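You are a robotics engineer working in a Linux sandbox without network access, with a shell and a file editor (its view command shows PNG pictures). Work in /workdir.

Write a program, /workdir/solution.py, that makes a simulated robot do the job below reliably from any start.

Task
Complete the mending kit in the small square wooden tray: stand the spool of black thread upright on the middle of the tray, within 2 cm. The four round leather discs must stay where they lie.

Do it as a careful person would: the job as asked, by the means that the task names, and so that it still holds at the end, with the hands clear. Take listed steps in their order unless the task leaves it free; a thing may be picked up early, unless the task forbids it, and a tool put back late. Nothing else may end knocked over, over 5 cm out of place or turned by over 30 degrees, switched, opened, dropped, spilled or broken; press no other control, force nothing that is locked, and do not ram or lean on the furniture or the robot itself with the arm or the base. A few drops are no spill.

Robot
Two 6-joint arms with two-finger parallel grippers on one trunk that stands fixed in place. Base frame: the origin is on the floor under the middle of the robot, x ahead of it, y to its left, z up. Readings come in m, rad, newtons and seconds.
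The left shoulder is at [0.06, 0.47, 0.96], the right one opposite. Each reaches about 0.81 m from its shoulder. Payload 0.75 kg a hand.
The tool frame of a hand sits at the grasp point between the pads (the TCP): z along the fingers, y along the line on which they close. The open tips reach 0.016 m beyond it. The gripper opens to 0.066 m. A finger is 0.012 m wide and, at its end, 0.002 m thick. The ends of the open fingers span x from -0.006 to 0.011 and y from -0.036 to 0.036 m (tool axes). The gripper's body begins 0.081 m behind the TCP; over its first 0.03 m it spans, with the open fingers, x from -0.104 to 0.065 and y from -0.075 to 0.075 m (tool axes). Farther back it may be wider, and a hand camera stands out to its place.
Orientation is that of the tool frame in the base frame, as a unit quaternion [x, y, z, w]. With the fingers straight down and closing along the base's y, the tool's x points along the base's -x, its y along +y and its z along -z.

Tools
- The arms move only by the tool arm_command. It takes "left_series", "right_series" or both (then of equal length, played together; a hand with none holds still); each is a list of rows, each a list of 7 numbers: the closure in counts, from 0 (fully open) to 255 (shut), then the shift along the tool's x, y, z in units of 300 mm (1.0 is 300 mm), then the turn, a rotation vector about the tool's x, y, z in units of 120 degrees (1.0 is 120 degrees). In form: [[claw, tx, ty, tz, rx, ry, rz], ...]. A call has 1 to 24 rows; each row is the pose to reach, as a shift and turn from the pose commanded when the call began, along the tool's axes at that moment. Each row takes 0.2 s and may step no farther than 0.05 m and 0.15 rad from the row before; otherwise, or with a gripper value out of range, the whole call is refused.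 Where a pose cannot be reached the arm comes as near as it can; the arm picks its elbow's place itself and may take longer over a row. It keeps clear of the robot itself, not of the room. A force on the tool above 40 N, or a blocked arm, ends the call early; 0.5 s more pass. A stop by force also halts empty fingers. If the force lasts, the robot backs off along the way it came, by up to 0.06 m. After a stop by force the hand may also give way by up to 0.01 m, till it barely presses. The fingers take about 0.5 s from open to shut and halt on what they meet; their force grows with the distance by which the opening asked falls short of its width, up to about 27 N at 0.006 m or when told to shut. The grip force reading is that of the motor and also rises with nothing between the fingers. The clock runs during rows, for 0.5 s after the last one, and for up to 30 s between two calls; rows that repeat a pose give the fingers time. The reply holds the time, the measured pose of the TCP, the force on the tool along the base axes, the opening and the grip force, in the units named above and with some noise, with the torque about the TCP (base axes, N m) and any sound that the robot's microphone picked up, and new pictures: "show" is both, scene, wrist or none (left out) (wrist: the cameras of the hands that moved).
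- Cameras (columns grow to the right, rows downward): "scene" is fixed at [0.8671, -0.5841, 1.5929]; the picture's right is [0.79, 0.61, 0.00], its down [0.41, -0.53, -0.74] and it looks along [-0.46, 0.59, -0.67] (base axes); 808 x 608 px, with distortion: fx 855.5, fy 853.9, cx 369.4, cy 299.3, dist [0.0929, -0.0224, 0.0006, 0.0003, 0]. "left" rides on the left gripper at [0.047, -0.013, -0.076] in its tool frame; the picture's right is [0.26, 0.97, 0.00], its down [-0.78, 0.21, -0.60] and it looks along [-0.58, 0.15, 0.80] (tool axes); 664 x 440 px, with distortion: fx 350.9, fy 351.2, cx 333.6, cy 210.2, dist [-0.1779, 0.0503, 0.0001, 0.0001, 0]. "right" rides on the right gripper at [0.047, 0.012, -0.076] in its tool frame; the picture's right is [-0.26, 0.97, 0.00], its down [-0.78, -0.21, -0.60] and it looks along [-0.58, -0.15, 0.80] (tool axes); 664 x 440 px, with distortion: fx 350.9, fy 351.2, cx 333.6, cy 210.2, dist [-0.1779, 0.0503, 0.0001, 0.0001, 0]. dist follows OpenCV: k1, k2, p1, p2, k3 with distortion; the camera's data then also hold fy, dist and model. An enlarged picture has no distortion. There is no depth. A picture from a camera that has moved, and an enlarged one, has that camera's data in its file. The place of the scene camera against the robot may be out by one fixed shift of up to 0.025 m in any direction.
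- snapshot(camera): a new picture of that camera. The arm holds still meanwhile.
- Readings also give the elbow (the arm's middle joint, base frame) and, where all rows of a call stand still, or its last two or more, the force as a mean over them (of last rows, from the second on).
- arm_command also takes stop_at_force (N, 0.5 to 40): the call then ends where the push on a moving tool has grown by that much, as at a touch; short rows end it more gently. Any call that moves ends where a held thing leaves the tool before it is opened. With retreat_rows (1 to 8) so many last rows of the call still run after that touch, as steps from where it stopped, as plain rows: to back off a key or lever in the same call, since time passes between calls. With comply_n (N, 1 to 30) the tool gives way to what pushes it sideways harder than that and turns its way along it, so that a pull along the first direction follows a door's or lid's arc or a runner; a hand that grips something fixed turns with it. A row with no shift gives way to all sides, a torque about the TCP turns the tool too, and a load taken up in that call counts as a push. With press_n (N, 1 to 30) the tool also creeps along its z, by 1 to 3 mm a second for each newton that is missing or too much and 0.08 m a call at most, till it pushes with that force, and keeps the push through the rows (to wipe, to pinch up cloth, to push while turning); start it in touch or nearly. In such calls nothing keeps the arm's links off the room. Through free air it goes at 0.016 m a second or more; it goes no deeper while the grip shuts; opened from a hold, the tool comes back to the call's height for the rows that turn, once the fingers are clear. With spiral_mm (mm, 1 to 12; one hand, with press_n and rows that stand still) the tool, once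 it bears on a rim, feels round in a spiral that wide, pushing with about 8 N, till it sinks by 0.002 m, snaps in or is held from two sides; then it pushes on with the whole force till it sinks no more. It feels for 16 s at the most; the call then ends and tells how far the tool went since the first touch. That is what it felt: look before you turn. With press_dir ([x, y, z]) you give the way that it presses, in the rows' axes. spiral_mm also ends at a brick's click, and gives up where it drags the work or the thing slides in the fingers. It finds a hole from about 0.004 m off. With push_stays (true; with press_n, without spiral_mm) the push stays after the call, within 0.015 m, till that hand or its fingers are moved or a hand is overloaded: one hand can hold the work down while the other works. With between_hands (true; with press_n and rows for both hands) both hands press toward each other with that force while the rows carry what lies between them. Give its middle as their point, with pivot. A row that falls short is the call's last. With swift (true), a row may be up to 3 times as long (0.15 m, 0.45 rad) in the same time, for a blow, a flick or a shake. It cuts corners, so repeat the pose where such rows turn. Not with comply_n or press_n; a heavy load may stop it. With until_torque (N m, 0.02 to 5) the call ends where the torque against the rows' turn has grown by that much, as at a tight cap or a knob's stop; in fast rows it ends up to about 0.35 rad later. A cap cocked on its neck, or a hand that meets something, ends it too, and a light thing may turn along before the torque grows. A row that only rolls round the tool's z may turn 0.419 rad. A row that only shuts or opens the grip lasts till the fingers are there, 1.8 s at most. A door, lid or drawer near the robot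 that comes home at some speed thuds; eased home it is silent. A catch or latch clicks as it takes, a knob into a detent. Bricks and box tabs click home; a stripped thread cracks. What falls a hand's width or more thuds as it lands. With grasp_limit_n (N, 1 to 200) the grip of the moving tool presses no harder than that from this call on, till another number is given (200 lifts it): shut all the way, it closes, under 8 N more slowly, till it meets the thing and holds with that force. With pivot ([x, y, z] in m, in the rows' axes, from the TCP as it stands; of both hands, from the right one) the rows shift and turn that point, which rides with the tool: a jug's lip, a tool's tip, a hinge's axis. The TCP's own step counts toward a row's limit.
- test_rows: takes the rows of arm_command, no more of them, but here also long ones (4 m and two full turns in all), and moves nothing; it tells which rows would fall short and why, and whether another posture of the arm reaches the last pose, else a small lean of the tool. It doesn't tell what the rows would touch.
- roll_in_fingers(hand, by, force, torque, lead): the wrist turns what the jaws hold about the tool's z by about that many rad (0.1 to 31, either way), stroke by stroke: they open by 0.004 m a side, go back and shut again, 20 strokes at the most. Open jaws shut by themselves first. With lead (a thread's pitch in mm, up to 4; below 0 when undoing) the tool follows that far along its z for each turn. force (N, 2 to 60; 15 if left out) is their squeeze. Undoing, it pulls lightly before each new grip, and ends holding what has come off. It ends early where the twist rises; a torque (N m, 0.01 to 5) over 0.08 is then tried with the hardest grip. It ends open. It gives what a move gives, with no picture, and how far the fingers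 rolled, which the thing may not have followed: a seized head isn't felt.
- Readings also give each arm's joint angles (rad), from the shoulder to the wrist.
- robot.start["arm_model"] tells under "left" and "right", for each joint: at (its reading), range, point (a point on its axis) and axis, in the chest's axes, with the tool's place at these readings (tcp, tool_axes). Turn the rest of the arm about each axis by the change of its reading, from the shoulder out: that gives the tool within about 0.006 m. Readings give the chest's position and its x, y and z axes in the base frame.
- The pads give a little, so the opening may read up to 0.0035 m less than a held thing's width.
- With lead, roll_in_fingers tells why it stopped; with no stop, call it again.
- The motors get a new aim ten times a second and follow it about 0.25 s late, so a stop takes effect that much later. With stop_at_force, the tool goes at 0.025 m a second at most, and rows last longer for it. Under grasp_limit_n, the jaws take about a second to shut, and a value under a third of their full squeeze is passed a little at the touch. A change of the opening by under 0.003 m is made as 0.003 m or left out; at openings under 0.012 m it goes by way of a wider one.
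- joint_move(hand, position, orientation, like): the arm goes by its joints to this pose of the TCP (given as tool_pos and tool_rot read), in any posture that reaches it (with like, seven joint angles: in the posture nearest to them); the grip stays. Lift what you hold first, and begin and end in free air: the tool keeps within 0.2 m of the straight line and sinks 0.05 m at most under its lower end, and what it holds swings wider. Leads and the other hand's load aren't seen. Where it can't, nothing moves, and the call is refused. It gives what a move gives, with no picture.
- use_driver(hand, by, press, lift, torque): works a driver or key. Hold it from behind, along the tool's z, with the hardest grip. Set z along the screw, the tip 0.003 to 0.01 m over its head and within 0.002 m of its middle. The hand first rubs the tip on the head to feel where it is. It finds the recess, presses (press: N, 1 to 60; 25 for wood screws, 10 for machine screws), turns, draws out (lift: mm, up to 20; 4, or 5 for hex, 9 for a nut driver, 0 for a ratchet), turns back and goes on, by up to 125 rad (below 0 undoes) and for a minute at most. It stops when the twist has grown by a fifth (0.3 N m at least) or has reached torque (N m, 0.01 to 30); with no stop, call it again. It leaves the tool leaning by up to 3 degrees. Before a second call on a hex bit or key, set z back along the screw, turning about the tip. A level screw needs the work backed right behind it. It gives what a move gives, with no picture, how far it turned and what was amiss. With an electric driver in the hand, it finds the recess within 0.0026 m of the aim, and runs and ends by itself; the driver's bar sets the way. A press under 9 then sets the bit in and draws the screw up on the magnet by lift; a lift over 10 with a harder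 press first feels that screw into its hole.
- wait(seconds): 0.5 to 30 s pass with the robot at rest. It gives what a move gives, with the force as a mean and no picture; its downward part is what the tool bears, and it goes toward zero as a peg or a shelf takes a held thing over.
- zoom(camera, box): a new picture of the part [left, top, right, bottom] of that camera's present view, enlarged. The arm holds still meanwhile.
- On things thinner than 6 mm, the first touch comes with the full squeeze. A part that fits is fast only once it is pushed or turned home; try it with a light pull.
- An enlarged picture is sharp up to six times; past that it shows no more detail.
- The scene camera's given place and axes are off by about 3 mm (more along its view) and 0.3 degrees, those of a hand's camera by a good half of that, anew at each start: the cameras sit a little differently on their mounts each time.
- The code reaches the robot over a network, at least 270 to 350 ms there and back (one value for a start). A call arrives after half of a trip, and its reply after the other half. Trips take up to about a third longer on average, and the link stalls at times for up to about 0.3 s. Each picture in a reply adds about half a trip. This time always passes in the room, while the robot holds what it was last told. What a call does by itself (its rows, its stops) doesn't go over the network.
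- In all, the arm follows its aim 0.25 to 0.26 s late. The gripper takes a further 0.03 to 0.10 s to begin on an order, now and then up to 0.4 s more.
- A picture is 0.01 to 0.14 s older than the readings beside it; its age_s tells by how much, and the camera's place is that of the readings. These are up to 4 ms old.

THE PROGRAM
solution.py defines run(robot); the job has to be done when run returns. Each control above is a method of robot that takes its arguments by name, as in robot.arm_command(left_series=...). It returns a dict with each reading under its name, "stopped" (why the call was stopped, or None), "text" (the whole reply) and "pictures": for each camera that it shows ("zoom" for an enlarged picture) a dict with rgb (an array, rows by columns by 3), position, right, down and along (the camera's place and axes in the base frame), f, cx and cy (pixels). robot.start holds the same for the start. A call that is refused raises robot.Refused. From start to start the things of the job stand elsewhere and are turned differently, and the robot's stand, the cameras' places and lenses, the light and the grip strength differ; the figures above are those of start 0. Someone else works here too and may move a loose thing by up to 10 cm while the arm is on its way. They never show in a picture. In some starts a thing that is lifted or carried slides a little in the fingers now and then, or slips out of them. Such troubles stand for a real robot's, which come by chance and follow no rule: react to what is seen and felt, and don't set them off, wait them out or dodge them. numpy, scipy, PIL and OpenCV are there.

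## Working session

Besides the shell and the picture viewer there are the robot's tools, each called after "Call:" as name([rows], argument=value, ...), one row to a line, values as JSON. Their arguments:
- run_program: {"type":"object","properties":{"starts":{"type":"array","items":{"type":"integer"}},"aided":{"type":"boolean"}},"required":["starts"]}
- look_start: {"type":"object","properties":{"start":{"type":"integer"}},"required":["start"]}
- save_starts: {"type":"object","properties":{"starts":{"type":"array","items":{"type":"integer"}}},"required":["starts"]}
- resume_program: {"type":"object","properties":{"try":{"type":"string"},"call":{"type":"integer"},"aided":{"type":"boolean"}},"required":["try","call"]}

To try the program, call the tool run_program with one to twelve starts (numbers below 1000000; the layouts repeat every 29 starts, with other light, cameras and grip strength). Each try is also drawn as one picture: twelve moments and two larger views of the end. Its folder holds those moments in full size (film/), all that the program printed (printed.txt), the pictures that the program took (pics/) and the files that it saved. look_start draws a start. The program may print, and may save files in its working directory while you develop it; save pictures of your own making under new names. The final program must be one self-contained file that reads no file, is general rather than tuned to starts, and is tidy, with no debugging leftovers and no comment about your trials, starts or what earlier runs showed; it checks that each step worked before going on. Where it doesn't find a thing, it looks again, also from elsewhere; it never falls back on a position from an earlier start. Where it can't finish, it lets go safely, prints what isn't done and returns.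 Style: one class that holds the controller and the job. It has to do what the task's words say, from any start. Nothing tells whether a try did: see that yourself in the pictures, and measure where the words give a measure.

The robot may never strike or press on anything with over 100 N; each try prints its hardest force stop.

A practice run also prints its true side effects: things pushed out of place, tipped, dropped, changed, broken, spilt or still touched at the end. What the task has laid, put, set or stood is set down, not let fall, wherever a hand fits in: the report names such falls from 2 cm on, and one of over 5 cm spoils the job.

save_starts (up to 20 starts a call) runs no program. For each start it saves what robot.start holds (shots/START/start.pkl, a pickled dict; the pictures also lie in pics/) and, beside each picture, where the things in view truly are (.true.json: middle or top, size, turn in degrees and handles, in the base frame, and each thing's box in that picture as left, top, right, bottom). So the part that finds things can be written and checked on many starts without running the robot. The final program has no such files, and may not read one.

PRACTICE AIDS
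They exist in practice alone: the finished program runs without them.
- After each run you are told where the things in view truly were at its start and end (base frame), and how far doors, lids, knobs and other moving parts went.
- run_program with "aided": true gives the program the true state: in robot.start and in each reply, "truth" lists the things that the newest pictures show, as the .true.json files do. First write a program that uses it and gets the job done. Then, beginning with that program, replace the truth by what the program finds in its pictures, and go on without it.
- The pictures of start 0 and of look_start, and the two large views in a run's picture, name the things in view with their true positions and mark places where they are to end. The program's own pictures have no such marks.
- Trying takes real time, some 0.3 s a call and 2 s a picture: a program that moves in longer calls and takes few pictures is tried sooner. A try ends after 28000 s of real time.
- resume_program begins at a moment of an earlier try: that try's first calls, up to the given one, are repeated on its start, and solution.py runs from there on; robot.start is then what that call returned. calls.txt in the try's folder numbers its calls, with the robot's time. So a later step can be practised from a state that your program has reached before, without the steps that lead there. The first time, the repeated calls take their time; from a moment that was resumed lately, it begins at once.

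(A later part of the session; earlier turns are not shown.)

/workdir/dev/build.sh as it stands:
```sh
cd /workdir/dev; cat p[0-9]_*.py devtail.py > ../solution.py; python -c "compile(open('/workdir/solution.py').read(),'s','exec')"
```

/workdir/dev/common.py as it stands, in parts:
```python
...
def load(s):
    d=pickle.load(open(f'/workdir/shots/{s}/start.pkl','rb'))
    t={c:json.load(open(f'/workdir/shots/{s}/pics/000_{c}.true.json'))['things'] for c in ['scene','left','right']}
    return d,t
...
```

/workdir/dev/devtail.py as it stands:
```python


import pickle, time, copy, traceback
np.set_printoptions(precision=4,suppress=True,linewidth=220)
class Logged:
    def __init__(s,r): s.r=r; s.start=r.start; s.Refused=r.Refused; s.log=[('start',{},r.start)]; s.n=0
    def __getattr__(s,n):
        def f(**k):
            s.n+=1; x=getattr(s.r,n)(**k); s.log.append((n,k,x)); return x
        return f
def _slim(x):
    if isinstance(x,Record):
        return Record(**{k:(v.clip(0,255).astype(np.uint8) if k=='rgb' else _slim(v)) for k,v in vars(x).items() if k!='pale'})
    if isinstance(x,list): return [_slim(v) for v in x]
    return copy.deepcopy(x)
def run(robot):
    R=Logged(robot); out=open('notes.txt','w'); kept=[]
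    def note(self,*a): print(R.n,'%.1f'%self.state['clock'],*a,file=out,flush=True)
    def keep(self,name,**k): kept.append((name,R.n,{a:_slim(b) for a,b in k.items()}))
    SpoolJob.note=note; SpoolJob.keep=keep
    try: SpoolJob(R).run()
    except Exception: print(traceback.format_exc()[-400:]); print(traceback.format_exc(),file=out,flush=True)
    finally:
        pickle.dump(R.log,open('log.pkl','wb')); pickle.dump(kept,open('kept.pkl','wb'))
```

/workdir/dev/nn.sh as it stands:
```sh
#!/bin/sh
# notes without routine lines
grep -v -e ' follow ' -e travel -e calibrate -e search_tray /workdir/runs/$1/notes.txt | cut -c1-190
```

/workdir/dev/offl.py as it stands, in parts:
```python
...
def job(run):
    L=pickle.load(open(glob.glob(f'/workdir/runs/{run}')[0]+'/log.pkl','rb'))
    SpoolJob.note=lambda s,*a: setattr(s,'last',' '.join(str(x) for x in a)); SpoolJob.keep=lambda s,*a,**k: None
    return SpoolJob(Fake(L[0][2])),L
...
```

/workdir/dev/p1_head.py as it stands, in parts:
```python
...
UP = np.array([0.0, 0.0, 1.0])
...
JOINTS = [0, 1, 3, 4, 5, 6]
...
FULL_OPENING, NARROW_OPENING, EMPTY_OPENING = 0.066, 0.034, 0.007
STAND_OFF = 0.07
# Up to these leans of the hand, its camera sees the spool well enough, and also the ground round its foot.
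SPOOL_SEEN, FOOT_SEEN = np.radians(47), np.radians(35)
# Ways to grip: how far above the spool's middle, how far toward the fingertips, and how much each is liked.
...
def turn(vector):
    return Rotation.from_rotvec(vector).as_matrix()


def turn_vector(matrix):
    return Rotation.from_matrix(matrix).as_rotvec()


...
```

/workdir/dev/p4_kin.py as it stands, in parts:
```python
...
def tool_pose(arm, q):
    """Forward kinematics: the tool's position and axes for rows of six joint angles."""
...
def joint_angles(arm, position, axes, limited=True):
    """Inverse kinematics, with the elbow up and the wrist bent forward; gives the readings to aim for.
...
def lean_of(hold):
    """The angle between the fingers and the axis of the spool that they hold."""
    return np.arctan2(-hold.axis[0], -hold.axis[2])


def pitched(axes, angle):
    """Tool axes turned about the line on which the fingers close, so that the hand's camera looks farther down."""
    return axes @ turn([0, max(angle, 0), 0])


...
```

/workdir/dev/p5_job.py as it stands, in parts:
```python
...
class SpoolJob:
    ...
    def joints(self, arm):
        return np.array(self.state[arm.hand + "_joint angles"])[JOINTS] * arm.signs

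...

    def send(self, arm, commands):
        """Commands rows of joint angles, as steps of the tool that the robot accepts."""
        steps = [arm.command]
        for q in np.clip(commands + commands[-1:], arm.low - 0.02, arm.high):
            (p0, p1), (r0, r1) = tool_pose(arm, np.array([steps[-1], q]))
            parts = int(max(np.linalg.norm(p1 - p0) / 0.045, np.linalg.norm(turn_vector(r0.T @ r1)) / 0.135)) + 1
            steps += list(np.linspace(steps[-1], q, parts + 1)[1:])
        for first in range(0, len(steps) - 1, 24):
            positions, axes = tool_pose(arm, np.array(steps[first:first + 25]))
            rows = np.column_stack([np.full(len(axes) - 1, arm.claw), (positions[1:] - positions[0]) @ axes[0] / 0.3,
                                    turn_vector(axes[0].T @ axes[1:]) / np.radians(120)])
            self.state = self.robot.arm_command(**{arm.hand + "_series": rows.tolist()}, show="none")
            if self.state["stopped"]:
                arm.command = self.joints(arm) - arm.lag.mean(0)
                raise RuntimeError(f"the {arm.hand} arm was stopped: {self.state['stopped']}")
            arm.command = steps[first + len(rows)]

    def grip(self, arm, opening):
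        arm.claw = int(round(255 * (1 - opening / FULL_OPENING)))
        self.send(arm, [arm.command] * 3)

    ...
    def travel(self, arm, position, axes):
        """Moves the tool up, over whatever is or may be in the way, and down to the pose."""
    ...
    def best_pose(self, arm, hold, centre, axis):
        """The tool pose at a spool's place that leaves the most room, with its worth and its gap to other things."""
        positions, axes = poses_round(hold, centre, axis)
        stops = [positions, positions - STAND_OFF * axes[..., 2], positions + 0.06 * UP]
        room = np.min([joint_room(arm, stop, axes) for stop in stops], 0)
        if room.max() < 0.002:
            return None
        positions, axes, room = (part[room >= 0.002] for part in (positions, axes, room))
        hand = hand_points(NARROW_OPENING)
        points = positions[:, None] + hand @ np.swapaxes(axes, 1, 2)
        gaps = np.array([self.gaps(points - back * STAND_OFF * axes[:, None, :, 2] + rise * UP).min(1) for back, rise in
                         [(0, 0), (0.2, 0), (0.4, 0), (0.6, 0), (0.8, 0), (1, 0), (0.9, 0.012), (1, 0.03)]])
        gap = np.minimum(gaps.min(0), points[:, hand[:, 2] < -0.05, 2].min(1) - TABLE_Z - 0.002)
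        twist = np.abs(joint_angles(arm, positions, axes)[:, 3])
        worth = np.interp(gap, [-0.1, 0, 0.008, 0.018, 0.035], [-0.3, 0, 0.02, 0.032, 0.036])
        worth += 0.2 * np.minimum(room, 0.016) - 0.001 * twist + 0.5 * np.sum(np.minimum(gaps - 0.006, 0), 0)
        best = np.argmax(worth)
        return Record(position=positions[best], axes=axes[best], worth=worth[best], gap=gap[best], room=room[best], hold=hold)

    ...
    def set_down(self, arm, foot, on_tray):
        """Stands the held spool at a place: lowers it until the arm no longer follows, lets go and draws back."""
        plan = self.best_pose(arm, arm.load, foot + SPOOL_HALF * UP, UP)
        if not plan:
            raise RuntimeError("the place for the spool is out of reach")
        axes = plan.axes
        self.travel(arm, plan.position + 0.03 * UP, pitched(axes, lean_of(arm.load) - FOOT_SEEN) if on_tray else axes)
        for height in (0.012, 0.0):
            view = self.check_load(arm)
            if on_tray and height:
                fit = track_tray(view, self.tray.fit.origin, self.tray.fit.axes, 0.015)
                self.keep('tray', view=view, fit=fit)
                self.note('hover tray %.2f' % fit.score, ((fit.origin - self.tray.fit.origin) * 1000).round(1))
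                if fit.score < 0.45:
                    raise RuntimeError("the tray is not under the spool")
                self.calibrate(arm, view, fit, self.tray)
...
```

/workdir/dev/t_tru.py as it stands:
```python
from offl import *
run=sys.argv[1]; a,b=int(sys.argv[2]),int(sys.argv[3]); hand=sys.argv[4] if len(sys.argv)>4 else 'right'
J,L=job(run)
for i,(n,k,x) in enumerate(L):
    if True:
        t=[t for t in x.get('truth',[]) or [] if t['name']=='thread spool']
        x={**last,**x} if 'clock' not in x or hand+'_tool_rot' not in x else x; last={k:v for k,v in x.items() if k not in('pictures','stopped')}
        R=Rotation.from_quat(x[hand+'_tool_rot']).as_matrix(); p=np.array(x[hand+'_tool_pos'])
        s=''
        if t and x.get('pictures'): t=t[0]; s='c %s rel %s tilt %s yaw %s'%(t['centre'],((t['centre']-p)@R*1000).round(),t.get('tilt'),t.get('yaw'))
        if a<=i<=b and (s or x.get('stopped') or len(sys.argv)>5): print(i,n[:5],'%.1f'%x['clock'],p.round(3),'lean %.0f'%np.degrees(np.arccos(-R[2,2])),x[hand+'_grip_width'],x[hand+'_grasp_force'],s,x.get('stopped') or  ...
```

View /workdir/dev/m.png

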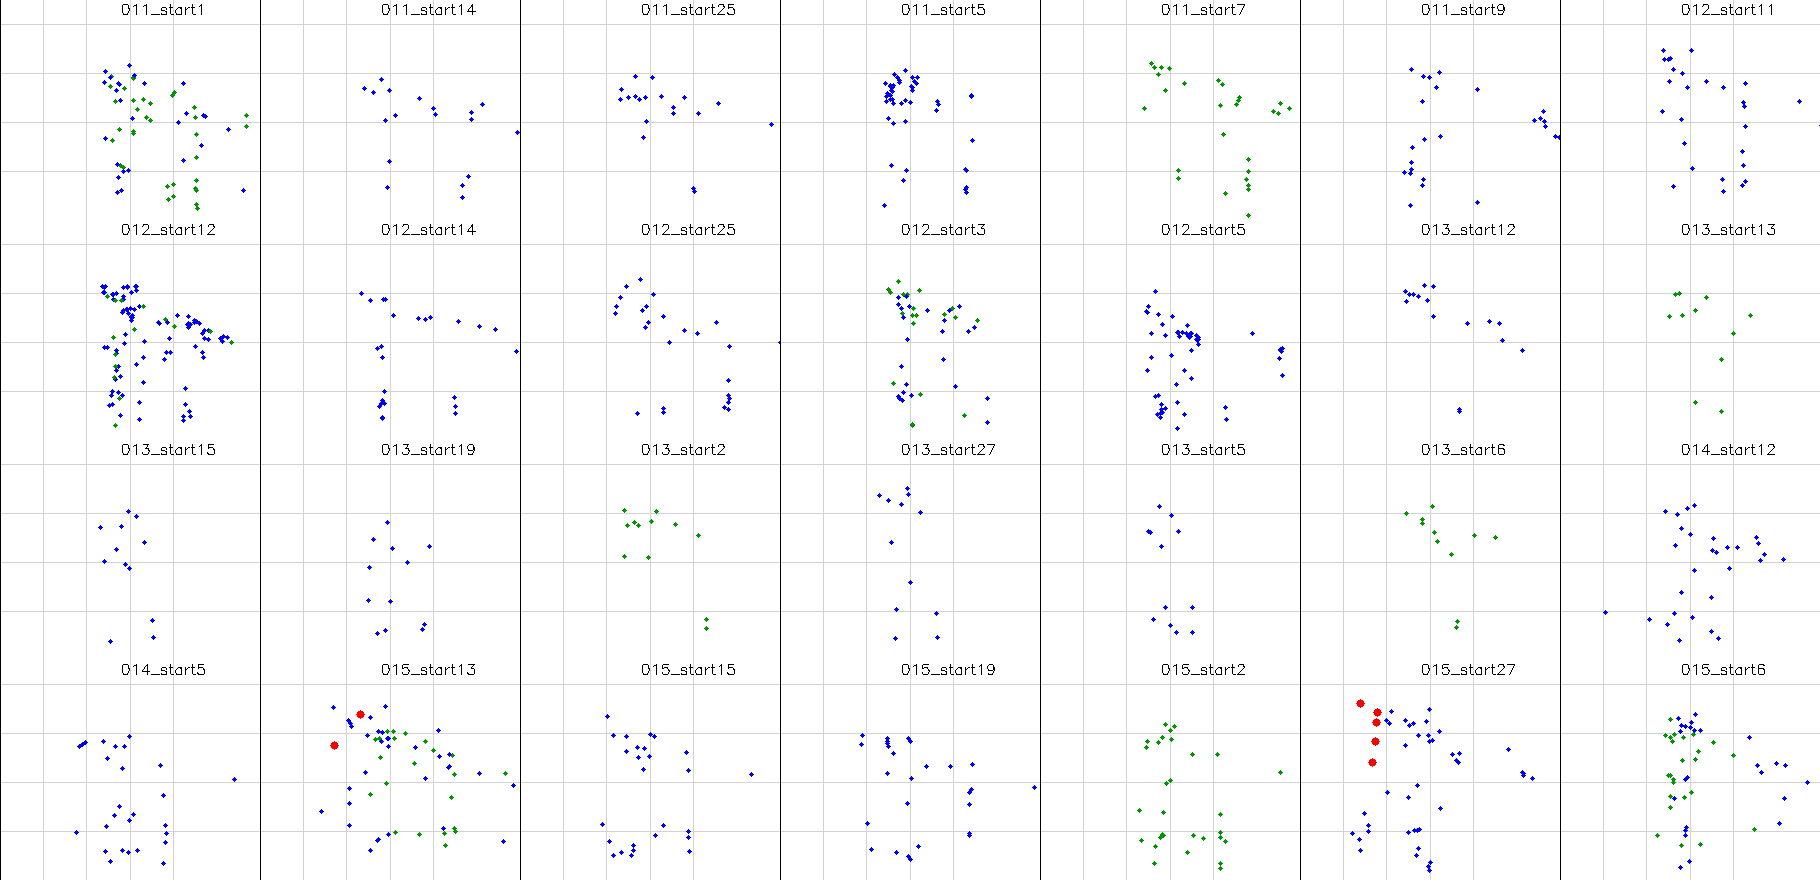

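```bash
cd /workdir/dev && cat offl.py | head -40; cat > t_stop.py <<'E'
from offl import *
for run in('015_start27','015_start13'):
    J,L=job(run); arm=J.arms[1]
    qq=lambda x:np.array(x['right_joint angles'])[JOINTS]*arm.signs
    for i,(n,k,x) in enumerate(L):
        if x.get('stopped') and not L[i+1][2].get('stopped'):
            p,R=tool_pose(arm,qq(x))
            print(run,i,'q',qq(x).round(3))
            j=i+1
            while L[j][0]=='arm_command' and 'right_series' in L[j][1]:
                r=np.array(L[j][1]['right_series'][-1]); p=p+R@r[1:4]*.3; R=R@turn(r[4:]*np.radians(120))
                qc=joint_angles(arm,p,R,limited=False)
                print('   lag if command=measured',((qq(L[j][2])-qc)*1000).round(),'moved',((qq(L[j][2])-qq(L[j-1][2]))*1000).round()); j+=1
E
python t_stop.py
```

```text
from lib import *
import lib,time
from clut import layout
from clear import dist
class Fake:
    def __init__(s,st): s.start=st
def job(run):
    L=pickle.load(open(glob.glob(f'/workdir/runs/{run}')[0]+'/log.pkl','rb'))
    SpoolJob.note=lambda s,*a: setattr(s,'last',' '.join(str(x) for x in a)); SpoolJob.keep=lambda s,*a,**k: None
    return SpoolJob(Fake(L[0][2])),L
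def true_gaps(s,plan,spool,opening=None):
    R,t,sp,tr,_=layout(s); hand=hand_points(opening or NARROW_OPENING)
    P=np.concatenate([hand-b*UP for b in np.linspace(0,.07,15)])@plan.axes.T+plan.position-spool+np.r_[sp,.778]
    P[:,:2]=(P[:,:2]-t)@R
    return [round(v.min()*1000) for v in dist(P)]
def remap(d):
    views=[fat(v) for v in d['views']]; pts=relief(views,d['spot'].place)
    pts=pts[np.linalg.norm((pts-d['spot'].place)[:,:2],axis=1)>.019]
    return height_map(pts)
if __name__=='__main__':
  ims=[]
  for run in sys.argv[1:]:
    J,L=job(run); K=kept(run); s=int(run.split('start')[1])
    k=[j for j,x in enumerate(K) if x[0]=='plan'][0]; d=K[k-1][2]; hand='left' if 'left_series' in [x for x in L[:K[k][1]+1] if x[0]=='arm_command'][-1][1] else 'right'
    arm=J.arms[hand=='right']
    line=[l for l in open(f'../runs/{run}/notes.txt') if 'calibrate' in l and int(l.split()[0])<=K[k][1]][-1]; arm.offset=np.radians(np.array(line.split('offset')[1].strip(' []\n').split(),float))
    t=time.time(); J.heights=remap(d); t1=time.time(); J.field=distance_field(J.heights); J.spool=d['spot']; put=K[k][2]['put']; t2=time.time()
    plan=J.plan_grip(arm,put.position+put.axes@put.hold.origin-SPOOL_HALF*UP)
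    print(run,J.last,'true glass/pins/skein',true_gaps(s,plan,J.spool.place),'%.1f %.1f %.1f'%(t1-t,t2-t1,time.time()-t2))
    im=hmap(J.heights,[J.spool.place]+list(plan.position+hand_points(NARROW_OPENING)[:170:3]@plan.axes.T)); i,j=(J.spool.place[:2]-MAP_CORNER[:2])/MAP_CELL*2; i,j=int(400-i),int(600-j); ims.append(cv2.resize(im[max(i-100,0):i+100,j-100:j+100],None,fx=1.5,fy=1.5))
  montage(ims,5,'m.png')
015_start27 40 q [ 0.993  1.061  0.656 -0.253  0.838  0.497]
   lag if command=measured [-1. 28. -8.  9. -2. -1.] moved [-606. -817.  676.  152.  495. -345.]
   lag if command=measured [ -9.  14.  -1.   9.  -9. -11.] moved [-359. -520.  426.   94.  288. -204.]
015_start27 51 q [ 0.845  1.086  0.634  0.302  0.86  -0.461]
   lag if command=measured [ -1.  31.  -1.  19. -16. -10.] moved [-552. -877.  738. -192.  496.  264.]
   lag if command=measured [-15.  16.   9.  24. -22. -22.] moved [-283. -473.  394.  -96.  253.  132.]
015_start27 61 q [ 0.983  1.094  0.653 -0.243  0.827  0.482]
   lag if command=measured [ -8.  31.  -8.  14. -10. -10.] moved [-608. -827.  675.  163.  503. -355.]
   lag if command=measured [-22.  12.   6.  17. -19. -24.] moved [-373. -538.  449.   94.  284. -209.]
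015_start27 71 q [ 0.988  1.098  0.649 -0.25   0.819  0.482]
   lag if command=measured [ -7.  15.  15.  14. -24.  -6.] moved [-590. -817.  681.  168.  480. -342.]
   lag if command=measured [-21.   3.  20.  20. -28. -22.] moved [-400. -562.  469.  106.  308. -227.]
015_start13 81 q [ 0.604  1.117  0.642 -0.056  0.792 -0.143]
   lag if command=measured [-10.  11.  -8.  19.  -3. -15.] moved [ -447. -1021.   826.   -12.   644.    68.]
   lag if command=measured [-21.   1.   0.  20.  -8. -25.] moved [-155. -365.  305.   -7.  210.   23.]
015_start13 98 q [ 0.6    1.096  0.766 -0.033  0.642 -0.164]
   lag if command=measured [ 4. 43. -8.  2.  1.  2.] moved [  -1. -253.  358.   12.  -80.  -12.]
   lag if command=measured [ -9.  13.   7.  14. -19. -13.] moved [ -587. -1129.   667.   -58.  1066.   138.]
```

```bash
cd /workdir/dev && python - <<'E'
s=open('p5_job.py').read()
a=s.index("    def send(self"); b=s.index("    def grip(self")
s=s[:a]+'''    def play(self, arm, commands):
        """Commands rows of joint angles, as steps of the tool that the robot accepts; tells why it stopped, if it did."""
        steps = [arm.command]
        for q in np.clip(commands + commands[-1:], arm.low - 0.02, arm.high):
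            (p0, p1), (r0, r1) = tool_pose(arm, np.array([steps[-1], q]))
            parts = int(max(np.linalg.norm(p1 - p0) / 0.045, np.linalg.norm(turn_vector(r0.T @ r1)) / 0.135)) + 1
            steps += list(np.linspace(steps[-1], q, parts + 1)[1:])
        for first in range(0, len(steps) - 1, 24):
            positions, axes = tool_pose(arm, np.array(steps[first:first + 25]))
            rows = np.column_stack([np.full(len(axes) - 1, arm.claw), (positions[1:] - positions[0]) @ axes[0] / 0.3,
                                    turn_vector(axes[0].T @ axes[1:]) / np.radians(120)])
            self.state = self.robot.arm_command(**{arm.hand + "_series": rows.tolist()}, show="none")
            arm.command = self.joints(arm) if self.state["stopped"] else steps[first + len(rows)]
            if self.state["stopped"]:
                break
        return self.state["stopped"]

    def send(self, arm, commands):
        """Plays rows of joint angles to their end.

        The joints' friction alone can stop a nearly straight arm: it then goes on, for as long as it makes way.
        """
        for _ in range(8):
            before = self.joints(arm)
            if not self.play(arm, commands):
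                return
            now = self.joints(arm)
            self.note('STOP', now.round(3), (now - before).round(3), self.state[arm.hand + '_force'])
            if now[2] > STRAIGHT_ELBOW or np.abs(now - before).max() < 0.005:
                break
            commands = commands[np.argmin(np.abs(commands + arm.lag.mean(0) - now).sum(1)):]
        raise RuntimeError(f"the {arm.hand} arm was stopped: {self.state['stopped']}")

'''+s[b:]
s=s.replace("""        self.travel(arm, plan.position + 0.03 * UP, pitched(axes, lean_of(arm.load) - FOOT_SEEN) if on_tray else axes)
""","""        steep = pitched(axes, 0.7 * (lean_of(arm.load) - FOOT_SEEN)) if on_tray else axes
        self.travel(arm, plan.position + arm.wrist * (steep - axes)[:, 2] * [1, 1, 0] + 0.03 * UP, steep)
""")
s=s.replace("worth += 0.2 * np.minimum(room, 0.016)","worth += 0.2 * np.minimum(room, 0.02)")
open('p5_job.py','w').write(s)
s=open('p1_head.py').read()
s=s.replace("STAND_OFF = 0.07\n","STAND_OFF = 0.07\nSTRAIGHT_ELBOW = 1.0\n")
open('p1_head.py','w').write(s)
E
sh build.sh; python -c "import sys; sys.path.insert(0,'/workdir'); import solution"
```

```text
(no output)
```

Call:
run_program(starts=[27,13,17,18,24,4,8,10], aided=true)

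```text
start 27: the program ran to its end; ended at 226 s after 120 calls; force stops 0; side effects: none; picture: runs/016_start27/film.png
truly, at the start (base frame, m): thread spool middle [0.671, -0.112, 0.778], turned 175.0 degrees; wooden tray top [0.475, 0.092, 0.754], turned 40.0 degrees; leather disc middle [0.437, 0.095, 0.756], turned 40.0 degrees; leather disc middle [0.478, 0.13, 0.756], turned 40.0 degrees; wooden tray middle [0.475, 0.092, 0.756], turned 40.0 degrees; leather disc middle [0.472, 0.054, 0.756], turned 40.0 degrees; leather disc middle [0.513, 0.089, 0.756], turned 40.0 degrees; yarn end middle [0.488, -0.092, 0.751]; satin band middle [0.572, -0.471, 0.77], its own corners [[0.561, -0.415, 0.789], [0.557, -0.508, 0.789], [0.587, -0.517, 0.75], [0.581, -0.429, 0.789]], 26% lying open; count key middle [0.515, -1.043, 0.775], slid to -0.0 (shut 0.0, open 0.002); masked display head middle [0.716, -0.562, 0.91], turned -90.0 degrees; banded yarn skein middle [0.605, -0.062, 0.774]; satin band middle [0.602, -0.452, 0.77], its own corners [[0.587, -0.409, 0.75], [0.589, -0.488, 0.789], [0.621, -0.493, 0.789], [0.618, -0.417, 0.789]], 29% lying open
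truly, at the end (base frame, m): thread spool middle [0.475, 0.092, 0.782], turned -161.0 degrees; wooden tray top [0.475, 0.092, 0.754], turned 40.0 degrees; satin band middle [0.572, -0.471, 0.77], its own corners [[0.561, -0.415, 0.789], [0.557, -0.508, 0.789], [0.587, -0.517, 0.75], [0.581, -0.429, 0.789]], 26% lying open; satin band middle [0.602, -0.452, 0.77], its own corners [[0.587, -0.409, 0.75], [0.589, -0.488, 0.789], [0.621, -0.493, 0.789], [0.618, -0.417, 0.789]], 29% lying open; masked display head middle [0.716, -0.562, 0.91], turned -90.0 degrees; clear lid middle [0.578, -0.303, 0.752], turned 85.0 degrees; clear box middle [0.655, -0.35, 0.79], turned 96.0 degrees; sewing needle middle [0.633, -0.219, 0.845], turned 137.0 degrees; steel pin middle [0.644, -0.227, 0.845], turned 137.0 degrees
truly, parts that move: count key slides from 0 (shut) to 2 (open) mm: -0 at the start, -0 to -0 on the way, -0 at the end
Starting over: the spool is no longer where it was seen
Starting over: the spool is no longer where it was seen
Done: the spool stands 1 mm from the middle of the tray.

start 13: the program ran to its end; ended at 171 s after 95 calls; force stops 2, the hardest at 40 N; side effects: none; picture: runs/016_start13/film.png
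truly, at the start (base frame, m): thread spool middle [0.645, 0.148, 0.778], turned 74.0 degrees; wooden tray top [0.638, -0.089, 0.754], turned -126.0 degrees; wool needle middle [0.513, 0.074, 0.751], turned -157.0 degrees; leather disc middle [0.6, -0.095, 0.756], turned -126.0 degrees; fringed eye patch middle [0.437, 0.336, 0.752], its own corners [[0.393, 0.217, 0.752], [0.568, 0.32, 0.752], [0.495, 0.446, 0.752], [0.306, 0.363, 0.752]], 100% lying open; leather disc middle [0.632, -0.052, 0.756], turned -126.0 degrees; wooden tray middle [0.638, -0.089, 0.756], turned -126.0 degrees; leather disc middle [0.644, -0.127, 0.756], turned -126.0 degrees; yarn skein middle [0.596, 0.114, 0.77]; leather disc middle [0.675, -0.083, 0.756], turned -126.0 degrees; crochet hook middle [0.58, 0.206, 0.752], turned 166.0 degrees; banded yarn skein middle [0.676, 0.047, 0.774]
truly, at the end (base frame, m): thread spool middle [0.641, -0.09, 0.782], turned 33.0 degrees; wooden tray top [0.638, -0.089, 0.754], turned -126.0 degrees; fringed eye patch middle [0.437, 0.336, 0.752], its own corners [[0.393, 0.217, 0.752], [0.568, 0.32, 0.752], [0.495, 0.446, 0.752], [0.306, 0.363, 0.752]], 100% lying open
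Done: the spool stands 3 mm from the middle of the tray.

start 17: the program ran to its end; ended at 93 s after 52 calls; force stops 0; side effects: none; picture: runs/016_start17/film.png
truly, at the start (base frame, m): thread spool middle [0.614, 0.129, 0.778], turned -139.0 degrees; wooden tray top [0.411, 0.005, 0.754], turned -55.0 degrees; leather disc middle [0.404, -0.033, 0.756], turned -55.0 degrees; leather disc middle [0.373, 0.012, 0.756], turned -55.0 degrees; wooden tray middle [0.411, 0.005, 0.756], turned -55.0 degrees; leather disc middle [0.448, -0.002, 0.756], turned -55.0 degrees; leather disc middle [0.418, 0.043, 0.756], turned -55.0 degrees; yarn end middle [0.551, -0.074, 0.751]; wool needle middle [0.639, 0.194, 0.751], turned 113.0 degrees; banded yarn skein middle [0.613, 0.031, 0.774]; yarn skein middle [0.68, 0.111, 0.77]; part-used yarn skein middle [0.642, -0.045, 0.769]
truly, at the end (base frame, m): thread spool middle [0.411, 0.002, 0.782], turned -161.0 degrees; wooden tray top [0.411, 0.005, 0.754], turned -55.0 degrees
Done: the spool stands 3 mm from the middle of the tray.

start 18: the program ran to its end; ended at 164 s after 93 calls; force stops 0; side effects: none; picture: runs/016_start18/film.png
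truly, at the start (base frame, m): thread spool middle [0.658, 0.146, 0.778], turned -120.0 degrees; wooden tray top [0.684, -0.171, 0.754], turned 41.0 degrees; wool needle middle [0.513, 0.074, 0.751], turned -157.0 degrees; fringed eye patch middle [0.437, 0.336, 0.752], its own corners [[0.393, 0.217, 0.752], [0.568, 0.32, 0.752], [0.495, 0.446, 0.752], [0.306, 0.363, 0.752]], 100% lying open; crochet hook middle [0.58, 0.206, 0.752], turned 166.0 degrees; yarn skein middle [0.596, 0.114, 0.77]; pin dish middle [0.667, 0.267, 0.759], turned -95.0 degrees; banded yarn skein middle [0.676, 0.047, 0.774]; pincushion middle [0.752, 0.19, 0.816], turned -95.0 degrees; yarn tangle middle [0.723, 0.14, 0.762]; stem glass middle [0.752, 0.19, 0.795], turned 45.0 degrees; part-used yarn skein middle [0.753, 0.076, 0.769]
truly, at the end (base frame, m): thread spool middle [0.685, -0.17, 0.782], turned -101.0 degrees; wooden tray top [0.684, -0.171, 0.754], turned 41.0 degrees; fringed eye patch middle [0.437, 0.336, 0.752], its own corners [[0.393, 0.217, 0.752], [0.568, 0.32, 0.752], [0.495, 0.446, 0.752], [0.306, 0.363, 0.752]], 100% lying open; fringe trim middle [0.54, 0.6, 0.764]
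Done: the spool stands 1 mm from the middle of the tray.

start 24: the program ran to its end; ended at 163 s after 92 calls; force stops 0; side effects: none; picture: runs/016_start24/film.png
truly, at the start (base frame, m): thread spool middle [0.658, 0.146, 0.778], turned -120.0 degrees; wooden tray top [0.684, -0.15, 0.754], turned 74.0 degrees; wool needle middle [0.513, 0.074, 0.751], turned -157.0 degrees; fringed eye patch middle [0.437, 0.336, 0.752], its own corners [[0.393, 0.218, 0.752], [0.568, 0.32, 0.752], [0.495, 0.446, 0.752], [0.306, 0.363, 0.752]], 100% lying open; leather disc middle [0.651, -0.169, 0.756], turned 74.0 degrees; yarn skein middle [0.596, 0.115, 0.77]; leather disc middle [0.666, -0.117, 0.756], turned 74.0 degrees; crochet hook middle [0.58, 0.206, 0.752], turned 166.0 degrees; wooden tray middle [0.684, -0.15, 0.756], turned 74.0 degrees; banded yarn skein middle [0.676, 0.047, 0.774]; leather disc middle [0.703, -0.183, 0.756], turned 74.0 degrees
truly, at the end (base frame, m): thread spool middle [0.685, -0.148, 0.782], turned 113.0 degrees; wooden tray top [0.684, -0.15, 0.754], turned 74.0 degrees; fringed eye patch middle [0.437, 0.336, 0.752], its own corners [[0.393, 0.218, 0.752], [0.568, 0.32, 0.752], [0.495, 0.446, 0.752], [0.306, 0.363, 0.752]], 100% lying open
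Done: the spool stands 2 mm from the middle of the tray.

start 4: the program ran to its end; ended at 99 s after 51 calls; force stops 0; side effects: none; picture: runs/016_start4/film.png
truly, at the start (base frame, m): thread spool middle [0.68, -0.114, 0.778], turned -92.0 degrees; wooden tray top [0.466, -0.094, 0.754], turned 42.0 degrees; leather disc middle [0.464, -0.132, 0.756], turned 42.0 degrees; leather disc middle [0.428, -0.092, 0.756], turned 42.0 degrees; yarn end middle [0.516, -0.25, 0.751]; wooden tray middle [0.466, -0.094, 0.756], turned 42.0 degrees; leather disc middle [0.504, -0.096, 0.756], turned 42.0 degrees; leather disc middle [0.468, -0.056, 0.756], turned 42.0 degrees; banded yarn skein middle [0.578, -0.146, 0.774]; part-used yarn skein middle [0.606, -0.222, 0.769]; sewing needle middle [0.695, -0.22, 0.842], turned 175.0 degrees; sewing needle middle [0.707, -0.235, 0.845], turned 175.0 degrees; steel pin middle [0.721, -0.235, 0.845], turned 175.0 degrees; steel pin middle [0.725, -0.235, 0.845], turned 175.0 degrees; yarn tangle middle [0.67, -0.192, 0.762]; thread end middle [0.731, -0.222, 0.835]
truly, at the end (base frame, m): thread spool middle [0.467, -0.096, 0.782], turned 0.0 degrees; wooden tray top [0.466, -0.094, 0.754], turned 42.0 degrees; yarn end middle [0.516, -0.25, 0.751]
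Done: the spool stands 3 mm from the middle of the tray.

start 8: the program ran to its end; ended at 100 s after 53 calls; force stops 0; side effects: none; picture: runs/016_start8/film.png
truly, at the start (base frame, m): thread spool middle [0.64, -0.112, 0.778], turned -145.0 degrees; wooden tray top [0.42, -0.014, 0.754], turned 81.0 degrees; yarn end middle [0.481, -0.215, 0.751]; leather disc middle [0.398, 0.017, 0.756], turned 81.0 degrees; leather disc middle [0.389, -0.037, 0.756], turned 81.0 degrees; leather disc middle [0.442, -0.045, 0.756], turned 81.0 degrees; banded yarn skein middle [0.542, -0.111, 0.774]; wooden tray middle [0.42, -0.014, 0.756], turned 81.0 degrees; part-used yarn skein middle [0.571, -0.187, 0.769]; leather disc middle [0.451, 0.008, 0.756], turned 81.0 degrees; sewing needle middle [0.66, -0.185, 0.842], turned 175.0 degrees; sewing needle middle [0.671, -0.2, 0.845], turned 175.0 degrees; yarn tangle middle [0.635, -0.157, 0.762]; wool needle middle [0.569, 0.053, 0.751], turned 113.0 degrees; pincushion middle [0.685, -0.186, 0.816], turned 175.0 degrees; thread end middle [0.695, -0.187, 0.835]
truly, at the end (base frame, m): thread spool middle [0.421, -0.013, 0.782], turned -34.0 degrees; wooden tray top [0.42, -0.014, 0.754], turned 81.0 degrees; yarn end middle [0.481, -0.215, 0.751]
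Done: the spool stands 2 mm from the middle of the tray.

start 10: the program ran to its end; ended at 104 s after 52 calls; force stops 0; side effects: none; picture: runs/016_start10/film.png
truly, at the start (base frame, m): thread spool middle [0.677, -0.114, 0.778], turned 36.0 degrees; wooden tray top [0.483, -0.032, 0.754], turned 51.0 degrees; leather disc middle [0.445, -0.036, 0.756], turned 51.0 degrees; leather disc middle [0.479, 0.006, 0.756], turned 51.0 degrees; wooden tray middle [0.483, -0.032, 0.756], turned 51.0 degrees; leather disc middle [0.487, -0.07, 0.756], turned 51.0 degrees; leather disc middle [0.521, -0.028, 0.756], turned 51.0 degrees; wool needle middle [0.604, 0.018, 0.751], turned 113.0 degrees; banded yarn skein middle [0.578, -0.146, 0.774]; yarn end middle [0.516, -0.25, 0.751]; yarn skein middle [0.645, -0.066, 0.77]; part-used yarn skein middle [0.606, -0.222, 0.769]; sewing needle middle [0.695, -0.22, 0.842], turned 175.0 degrees
truly, at the end (base frame, m): thread spool middle [0.485, -0.034, 0.782], turned 118.0 degrees; wooden tray top [0.483, -0.032, 0.754], turned 51.0 degrees; yarn end middle [0.516, -0.25, 0.751]
Done: the spool stands 3 mm from the middle of the tray.
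```

```bash
cd /workdir/dev && sh nn.sh 016_start27; echo; sh nn.sh 016_start13 | tail -22; python t_tru.py 016_start27 20 120; cat shw.py
```

```text
5 9.3 zoom 0.78 -> 0.65 0.64 [ 0.676 -0.094  0.774] [ 0.676 -0.093  0.773]
23 38.2 plan right lean 46.0 0.02 | gap 0.010 room 0.004 yaw -24 | gap 0.067 room 0.019 yaw 15
26 44.8 sight 0.71 0.75 [0.75 0.81] [ 3.3 -2.7 -2.3]
28 48.8 sight 0.17 0.53 [0.28 0.76] [ 0.7  1.3 -4.1]
28 48.8 miss [-3.6  0.9 31.3]
30 52.0 sight 0.46 0.45 [0.31 0.7 ] [-3.9  0.9 -8.5]
30 52.0 miss [ 2.9 -3.   3.3]
32 54.5 sight 0.52 0.48 [0.36 0.77] [-4.7  0.6 -6.6]
32 54.5 Starting over: the spool is no longer where it was seen ght_elbow: [0.2999, -0.2951, 1.0321] right joints allow a turn about the tool's z of: [2.094, -3.84] chest position: [0.0, 0.0
40 73.0 zoom 0.77 -> 0.63 0.62 [ 0.684 -0.109  0.772] [ 0.682 -0.109  0.774]
58 101.8 plan right lean 46.0 0.02 | gap 0.009 room 0.005 yaw -24 | gap 0.067 room 0.019 yaw -18
61 108.4 sight 0.72 0.75 [0.74 0.85] [ 2.8 -2.2 -1.8]
63 112.3 sight 0.00 0.68 [0.64 0.73] [ 0.3  1.3 -3.6]
63 112.3 miss [ 1.2  1.7 33. ]
65 115.5 sight 0.51 0.43 [0.36 0.65] [-6.4  0.5 -2.2]
65 115.5 Starting over: the spool is no longer where it was seen ight_elbow: [0.2999, -0.294, 1.0299] right joints allow a turn about the tool's z of: [2.094, -3.84] chest position: [0.0, 0.
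73 134.0 zoom 0.78 -> 0.65 0.65 [ 0.683 -0.109  0.772] [ 0.682 -0.108  0.773]
91 162.6 plan right lean 46.0 0.02 | gap 0.010 room 0.005 yaw -24 | gap 0.067 room 0.019 yaw -18
94 169.1 sight 0.69 0.80 [0.88 0.8 ] [ 3.  -1.7 -2.5]
96 173.2 sight 0.16 0.48 [0.27 0.72] [ 0.4  1.5 -2.9]
96 173.2 miss [-7.1 -0.8 29.8]
98 176.3 sight 0.48 0.44 [0.32 0.71] [-4.   0.9 -7.8]
98 176.3 miss [ 0.4 -1.4  4.1]
99 178.9 grip 0.0164 23.5
100 178.9 load worth 0.41 match 0.49 [13.  -0.2 24.9] [-43.9   1.  -36.8] was [19.2 -0.  25. ] [-41.1   0.  -39.9] 0.0164
100 178.9 lift [ 0.018 -0.018  0.06 ]
105 191.1 load worth 0.53 match 0.59 [20.   0.3 24.7] [-43.8   2.9 -36.9] was [19.2 -0.  25. ] [-41.1   0.  -39.9] 0.0164
107 196.9 hover tray 0.75 [-0.4 -0.8  1. ]
111 204.8 foot 0.005 [ 1.7 -0.4 -2.8]
112 206.5 foot 0.009000000000000001 [ 2.4  2.  -3.6]
114 209.5 released [ 0.7 -0.3  0.8]
117 215.9 final tray 0.72 spool 0.61 0.78 [-0.9 -0.3 32. ] 0.6

35 61.7 load worth 0.66 match 0.69 [13.2  0.7 17.3] [-42.9   0.4 -37.9] was [13.4  1.7 18. ] [-43.2   0.3 -37.6] 0.015
37 66.6 foot 0.005 [ 1.4 -2.4  3.6]
39 69.7 released [-1.9  0.3 -1.8]
48 89.0 zoom 0.98 -> 0.85 0.70 [ 0.516 -0.013  0.767] [ 0.515 -0.013  0.767]
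66 115.5 plan right lean 36.0 0.017 | gap 0.074 room 0.020 yaw 6 | gap 0.078 room 0.013 yaw 1
69 122.1 sight 0.88 0.90 [0.89 0.93] [-3.8 -2.2  2.2]
71 125.2 sight 0.79 0.88 [0.91 0.91] [ 0.6  0.4 -1.5]
71 125.2 miss [ 2.2  1.5 32.8]
73 128.4 sight 0.79 0.78 [0.73 0.84] [ 0.3  0.1 -1.6]
73 128.4 miss [-1.8  2.  -2.1]
74 130.9 grip 0.0129 33.1
75 130.9 load worth 0.60 match 0.71 [13.  -2.7 13. ] [-35.7  -0.7 -44.8] was [12.6  0.  14.7] [-33.6  -0.  -46.4] 0.0129
75 130.9 lift [0.   0.   0.06]
79 137.4 load worth 0.60 match 0.66 [13.3 -1.9 12.1] [-35.1  -0.2 -45.3] was [13.  -2.7 13. ] [-35.7  -0.7 -44.8] 0.0129
81 142.4 load worth 0.59 match 0.65 [14.4 -2.2 13.7] [-34.5  -0.  -45.8] was [13.3 -1.9 12.1] [-35.1  -0.2 -45.3] 0.0129
81 142.4 hover tray 0.79 [ 0.7 -0.6  1.4]
83 145.5 load worth 0.59 match 0.65 [13.  -1.6 12.5] [-34.3  -0.3 -45.9] was [14.4 -2.2 13.7] [-34.5  -0.  -45.8] 0.0129
85 150.1 foot 0.005 [3.4 0.3 0.4]
87 153.2 released [0.2 0.2 0.2]
88 154.6 STOP [ 0.593  1.096  0.764  0.003  0.663 -0.19 ] [ 0.    -0.026  0.047  0.001 -0.012 -0.002] [-24.9, -17.8, 4.9]
89 156.3 STOP [ 0.593  1.066  0.768  0.009  0.656 -0.192] [ 0.    -0.03   0.004  0.006 -0.007 -0.002] [-19.0, -13.5, 2.9]
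92 161.8 final tray 0.77 spool 0.78 0.83 [ 3.  -0.4 32. ] 0.3
21 snaps 35.5 [ 0.539 -0.123  1.016] lean 21 0.066 0.0 c [0.671, -0.112, 0.778] rel [-30. -46. 267.] tilt 0 yaw 175.0 
23 snaps 38.2 [ 0.555 -0.153  1.022] lean 20 0.066 0.0 c [0.671, -0.112, 0.778] rel [-26. -47. 268.] tilt 0 yaw 175.0 
26 snaps 44.8 [ 0.639 -0.11   0.86 ] lean 34 0.0341 0.1 c [0.671, -0.112, 0.778] rel [20. -6. 85.] tilt 0 yaw 175.0 
28 snaps 48.8 [ 0.65  -0.113  0.825] lean 45 0.0341 0.0 c [0.671, -0.112, 0.778] rel [19. -1. 48.] tilt 0 yaw 175.0 
30 snaps 52.0 [ 0.674 -0.107  0.808] lean 46 0.0341 0.0 c [0.671, -0.112, 0.778] rel [24. -4. 18.] tilt 0 yaw 175.0 
32 snaps 54.5 [ 0.676 -0.109  0.809] lean 46 0.0341 0.1 c [0.671, -0.112, 0.778] rel [26. -2. 18.] tilt 0 yaw 175.0 
37 snaps 67.0 [ 0.341 -0.466  1.081] lean 1 0.066 0.1 c [0.671, -0.112, 0.778] rel [-353.  323.  311.] tilt 0 yaw 175.0 
39 snaps 73.0 [ 0.532 -0.151  1.002] lean 12 0.066 0.0 c [0.671, -0.112, 0.778] rel [-89. -46. 247.] tilt 0 yaw 175.0 
40 zoom 73.0 [ 0.532 -0.151  1.002] lean 12 0.066 0.0 c [0.671, -0.112, 0.778] rel [-89. -46. 247.] tilt 0 yaw 175.0 
42 snaps 77.6 [0.395 0.026 0.927] lean 13 0.066 0.0 c [0.671, -0.112, 0.778] rel [  -2. -307.  151.] tilt 0 yaw 175.0 
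44 snaps 80.5 [ 0.385 -0.004  0.978] lean 8 0.066 0.1 c [0.671, -0.112, 0.778] rel [  15. -307.  198.] tilt 0 yaw 175.0 
46 snaps 83.4 [0.348 0.024 0.977] lean 10 0.066 0.1 c [0.671, -0.112, 0.778] rel [ -76. -334.  212.] tilt 0 yaw 175.0 
48 snaps 86.0 [0.363 0.036 0.994] lean 20 0.066 0.1 c [0.671, -0.112, 0.778] rel [  -8. -330.  234.] tilt 0 yaw 175.0 
50 snaps 88.7 [0.387 0.017 0.998] lean 18 0.066 0.0 c [0.671, -0.112, 0.778] rel [  65. -311.  211.] tilt 0 yaw 175.0 
52 snaps 93.9 [ 0.534 -0.178  0.998] lean 11 0.066 0.1 c [0.671, -0.112, 0.778] rel [-98. -49. 244.] tilt 0 yaw 175.0 
54 snaps 96.6 [ 0.516 -0.129  0.993] lean 14 0.066 0.0 c [0.671, -0.112, 0.778] rel [-93. -50. 244.] tilt 0 yaw 175.0 
56 snaps 99.1 [ 0.543 -0.122  1.026] lean 23 0.066 0.1 c [0.671, -0.112, 0.778] rel [-13. -48. 274.] tilt 0 yaw 175.0 
58 snaps 101.8 [ 0.554 -0.153  1.02 ] lean 20 0.066 0.0 c [0.671, -0.112, 0.778] rel [-26. -47. 266.] tilt 0 yaw 175.0 
61 snaps 108.4 [ 0.638 -0.109  0.86 ] lean 34 0.0341 0.1 c [0.671, -0.112, 0.778] rel [19. -6. 86.] tilt 0 yaw 175.0 
63 snaps 112.3 [ 0.652 -0.114  0.828] lean 46 0.0341 0.0 c [0.671, -0.112, 0.778] rel [23.  1. 48.] tilt 0 yaw 175.0 
65 snaps 115.5 [ 0.674 -0.108  0.806] lean 46 0.0341 0.0 c [0.671, -0.112, 0.778] rel [23. -3. 17.] tilt 0 yaw 175.0 
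70 snaps 128.0 [ 0.342 -0.466  1.08 ] lean 1 0.066 0.1 c [0.671, -0.112, 0.778] rel [-353.  324.  309.] tilt 0 yaw 175.0 
72 snaps 134.0 [ 0.533 -0.151  1.003] lean 12 0.066 0.1 c [0.671, -0.112, 0.778] rel [-87. -46. 248.] tilt 0 yaw 175.0 
73 zoom 134.0 [ 0.533 -0.151  1.003] lean 12 0.066 0.1 c [0.671, -0.112, 0.778] rel [-87. -46. 248.] tilt 0 yaw 175.0 
75 snaps 138.6 [0.396 0.027 0.936] lean 15 0.066 0.1 c [0.671, -0.112, 0.778] rel [   7. -307.  159.] tilt 0 yaw 175.0 
77 snaps 141.3 [ 0.381 -0.014  0.969] lean 9 0.066 0.0 c [0.671, -0.112, 0.778] rel [   6. -307.  189.] tilt 0 yaw 175.0 
79 snaps 144.2 [0.347 0.022 0.975] lean 10 0.066 0.1 c [0.671, -0.112, 0.778] rel [ -80. -334.  210.] tilt 0 yaw 175.0 
81 snaps 146.8 [0.362 0.036 0.99 ] lean 19 0.066 0.1 c [0.671, -0.112, 0.778] rel [ -13. -332.  229.] tilt 0 yaw 175.0 
83 snaps 149.6 [0.387 0.017 0.999] lean 18 0.066 0.0 c [0.671, -0.112, 0.778] rel [  66. -311.  212.] tilt 0 yaw 175.0 
85 snaps 154.6 [ 0.537 -0.176  1.   ] lean 12 0.066 0.1 c [0.671, -0.112, 0.778] rel [-92. -46. 246.] tilt 0 yaw 175.0 
87 snaps 157.3 [ 0.515 -0.132  0.995] lean 14 0.066 0.1 c [0.671, -0.112, 0.778] rel [-95. -48. 247.] tilt 0 yaw 175.0 
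89 snaps 159.9 [ 0.54  -0.123  1.02 ] lean 22 0.066 0.0 c [0.671, -0.112, 0.778] rel [-22. -48. 270.] tilt 0 yaw 175.0 
91 snaps 162.6 [ 0.554 -0.153  1.019] lean 20 0.066 0.0 c [0.671, -0.112, 0.778] rel [-27. -45. 266.] tilt 0 yaw 175.0 
94 snaps 169.1 [ 0.64  -0.109  0.86 ] lean 34 0.0341 0.0 c [0.671, -0.112, 0.778] rel [22. -6. 85.] tilt 0 yaw 175.0 
96 snaps 173.2 [ 0.649 -0.112  0.821] lean 45 0.0341 0.0 c [0.671, -0.112, 0.778] rel [15. -2. 46.] tilt 0 yaw 175.0 
98 snaps 176.3 [ 0.672 -0.108  0.808] lean 45 0.0341 0.1 c [0.671, -0.112, 0.778] rel [23. -3. 20.] tilt 0 yaw 175.0 
100 snaps 178.9 [ 0.672 -0.108  0.808] lean 45 0.0164 23.5 c [0.671, -0.111, 0.778] rel [23. -2. 20.] tilt 3 yaw 175.0 
104 snaps 191.1 [0.32  0.096 0.904] lean 18 0.0164 23.9 c [0.314, 0.078, 0.879] rel [26. -5. 18.] tilt 28 yaw -138.0 
105 snaps 191.1 [0.32  0.096 0.904] lean 18 0.0164 23.9 c [0.314, 0.078, 0.878] rel [26. -5. 19.] tilt 28 yaw -138.0 
107 snaps 196.9 [0.447 0.083 0.847] lean 39 0.0164 23.7 c [0.444, 0.077, 0.817] rel [23. -4. 20.] tilt 6 yaw -161.0 
109 snaps 200.6 [0.472 0.093 0.827] lean 50 0.0161 23.9 c [0.474, 0.09, 0.797] rel [23. -4. 19.] tilt 5 yaw -162.0 
117 snaps 215.9 [0.411 0.046 0.877] lean 17 0.0341 0.1 c [0.475, 0.092, 0.782] rel [-43. -29. 112.] tilt 0 yaw -161.0 
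from lib import *
# usage: shw.py RUN names i0 i1 [full]
K=kept(sys.argv[1]); names=sys.argv[2].split(','); a,b=int(sys.argv[3]),int(sys.argv[4]); ims=[]
for n,i,d in K:
    if n in names and a<=i<=b:
        if len(sys.argv)>5:
            v=d['view']; im=(v.rgb*(.6+.4*v.usable[...,None])).clip(0,255).astype(np.uint8); f=d.get('fit')
            if f is not None:
                for p,g in zip(project(v,f.origin+f.points@f.axes.T),f.agreement): cv2.circle(im,tuple(int(x) for x in np.clip(p,-999,9999)),1,(0,0,255) if np.isnan(g) else (0,255,0) if g>.5 else (255,0,255),-1)
            cv2.putText(im,str(i),(4,24),0,.8,(255,255,0),2); ims.append(cv2.resize(im,(520,368),interpolation=cv2.INTER_AREA))
        else: ims.append(draw(d['view'],d['fit'],size=260,text=str(i)))
montage(ims[:18],3 if len(sys.argv)>5 else 6,'m.png')
```

```bash
cd /workdir/dev && python shw.py 016_start27 fit,load 26 100 full; python - <<'E'
import pickle
L=pickle.load(open('/workdir/runs/016_start27/log.pkl','rb'))
last=None
for i,(n,k,x) in enumerate(L):
    for t in x.get('truth') or []:
        if t['name'] in('pincushion',) and x.get('pictures'):
            s=(t['centre'],t.get('yaw'),t.get('tilt'))
            if s!=last: print(i,s)
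            last=s
E
```

```text
4 ([0.653, -0.216, 0.816], 130.0, 0)
32 ([0.653, -0.216, 0.816], 130.0, 2)
39 ([0.652, -0.216, 0.816], 137.0, 0)
```

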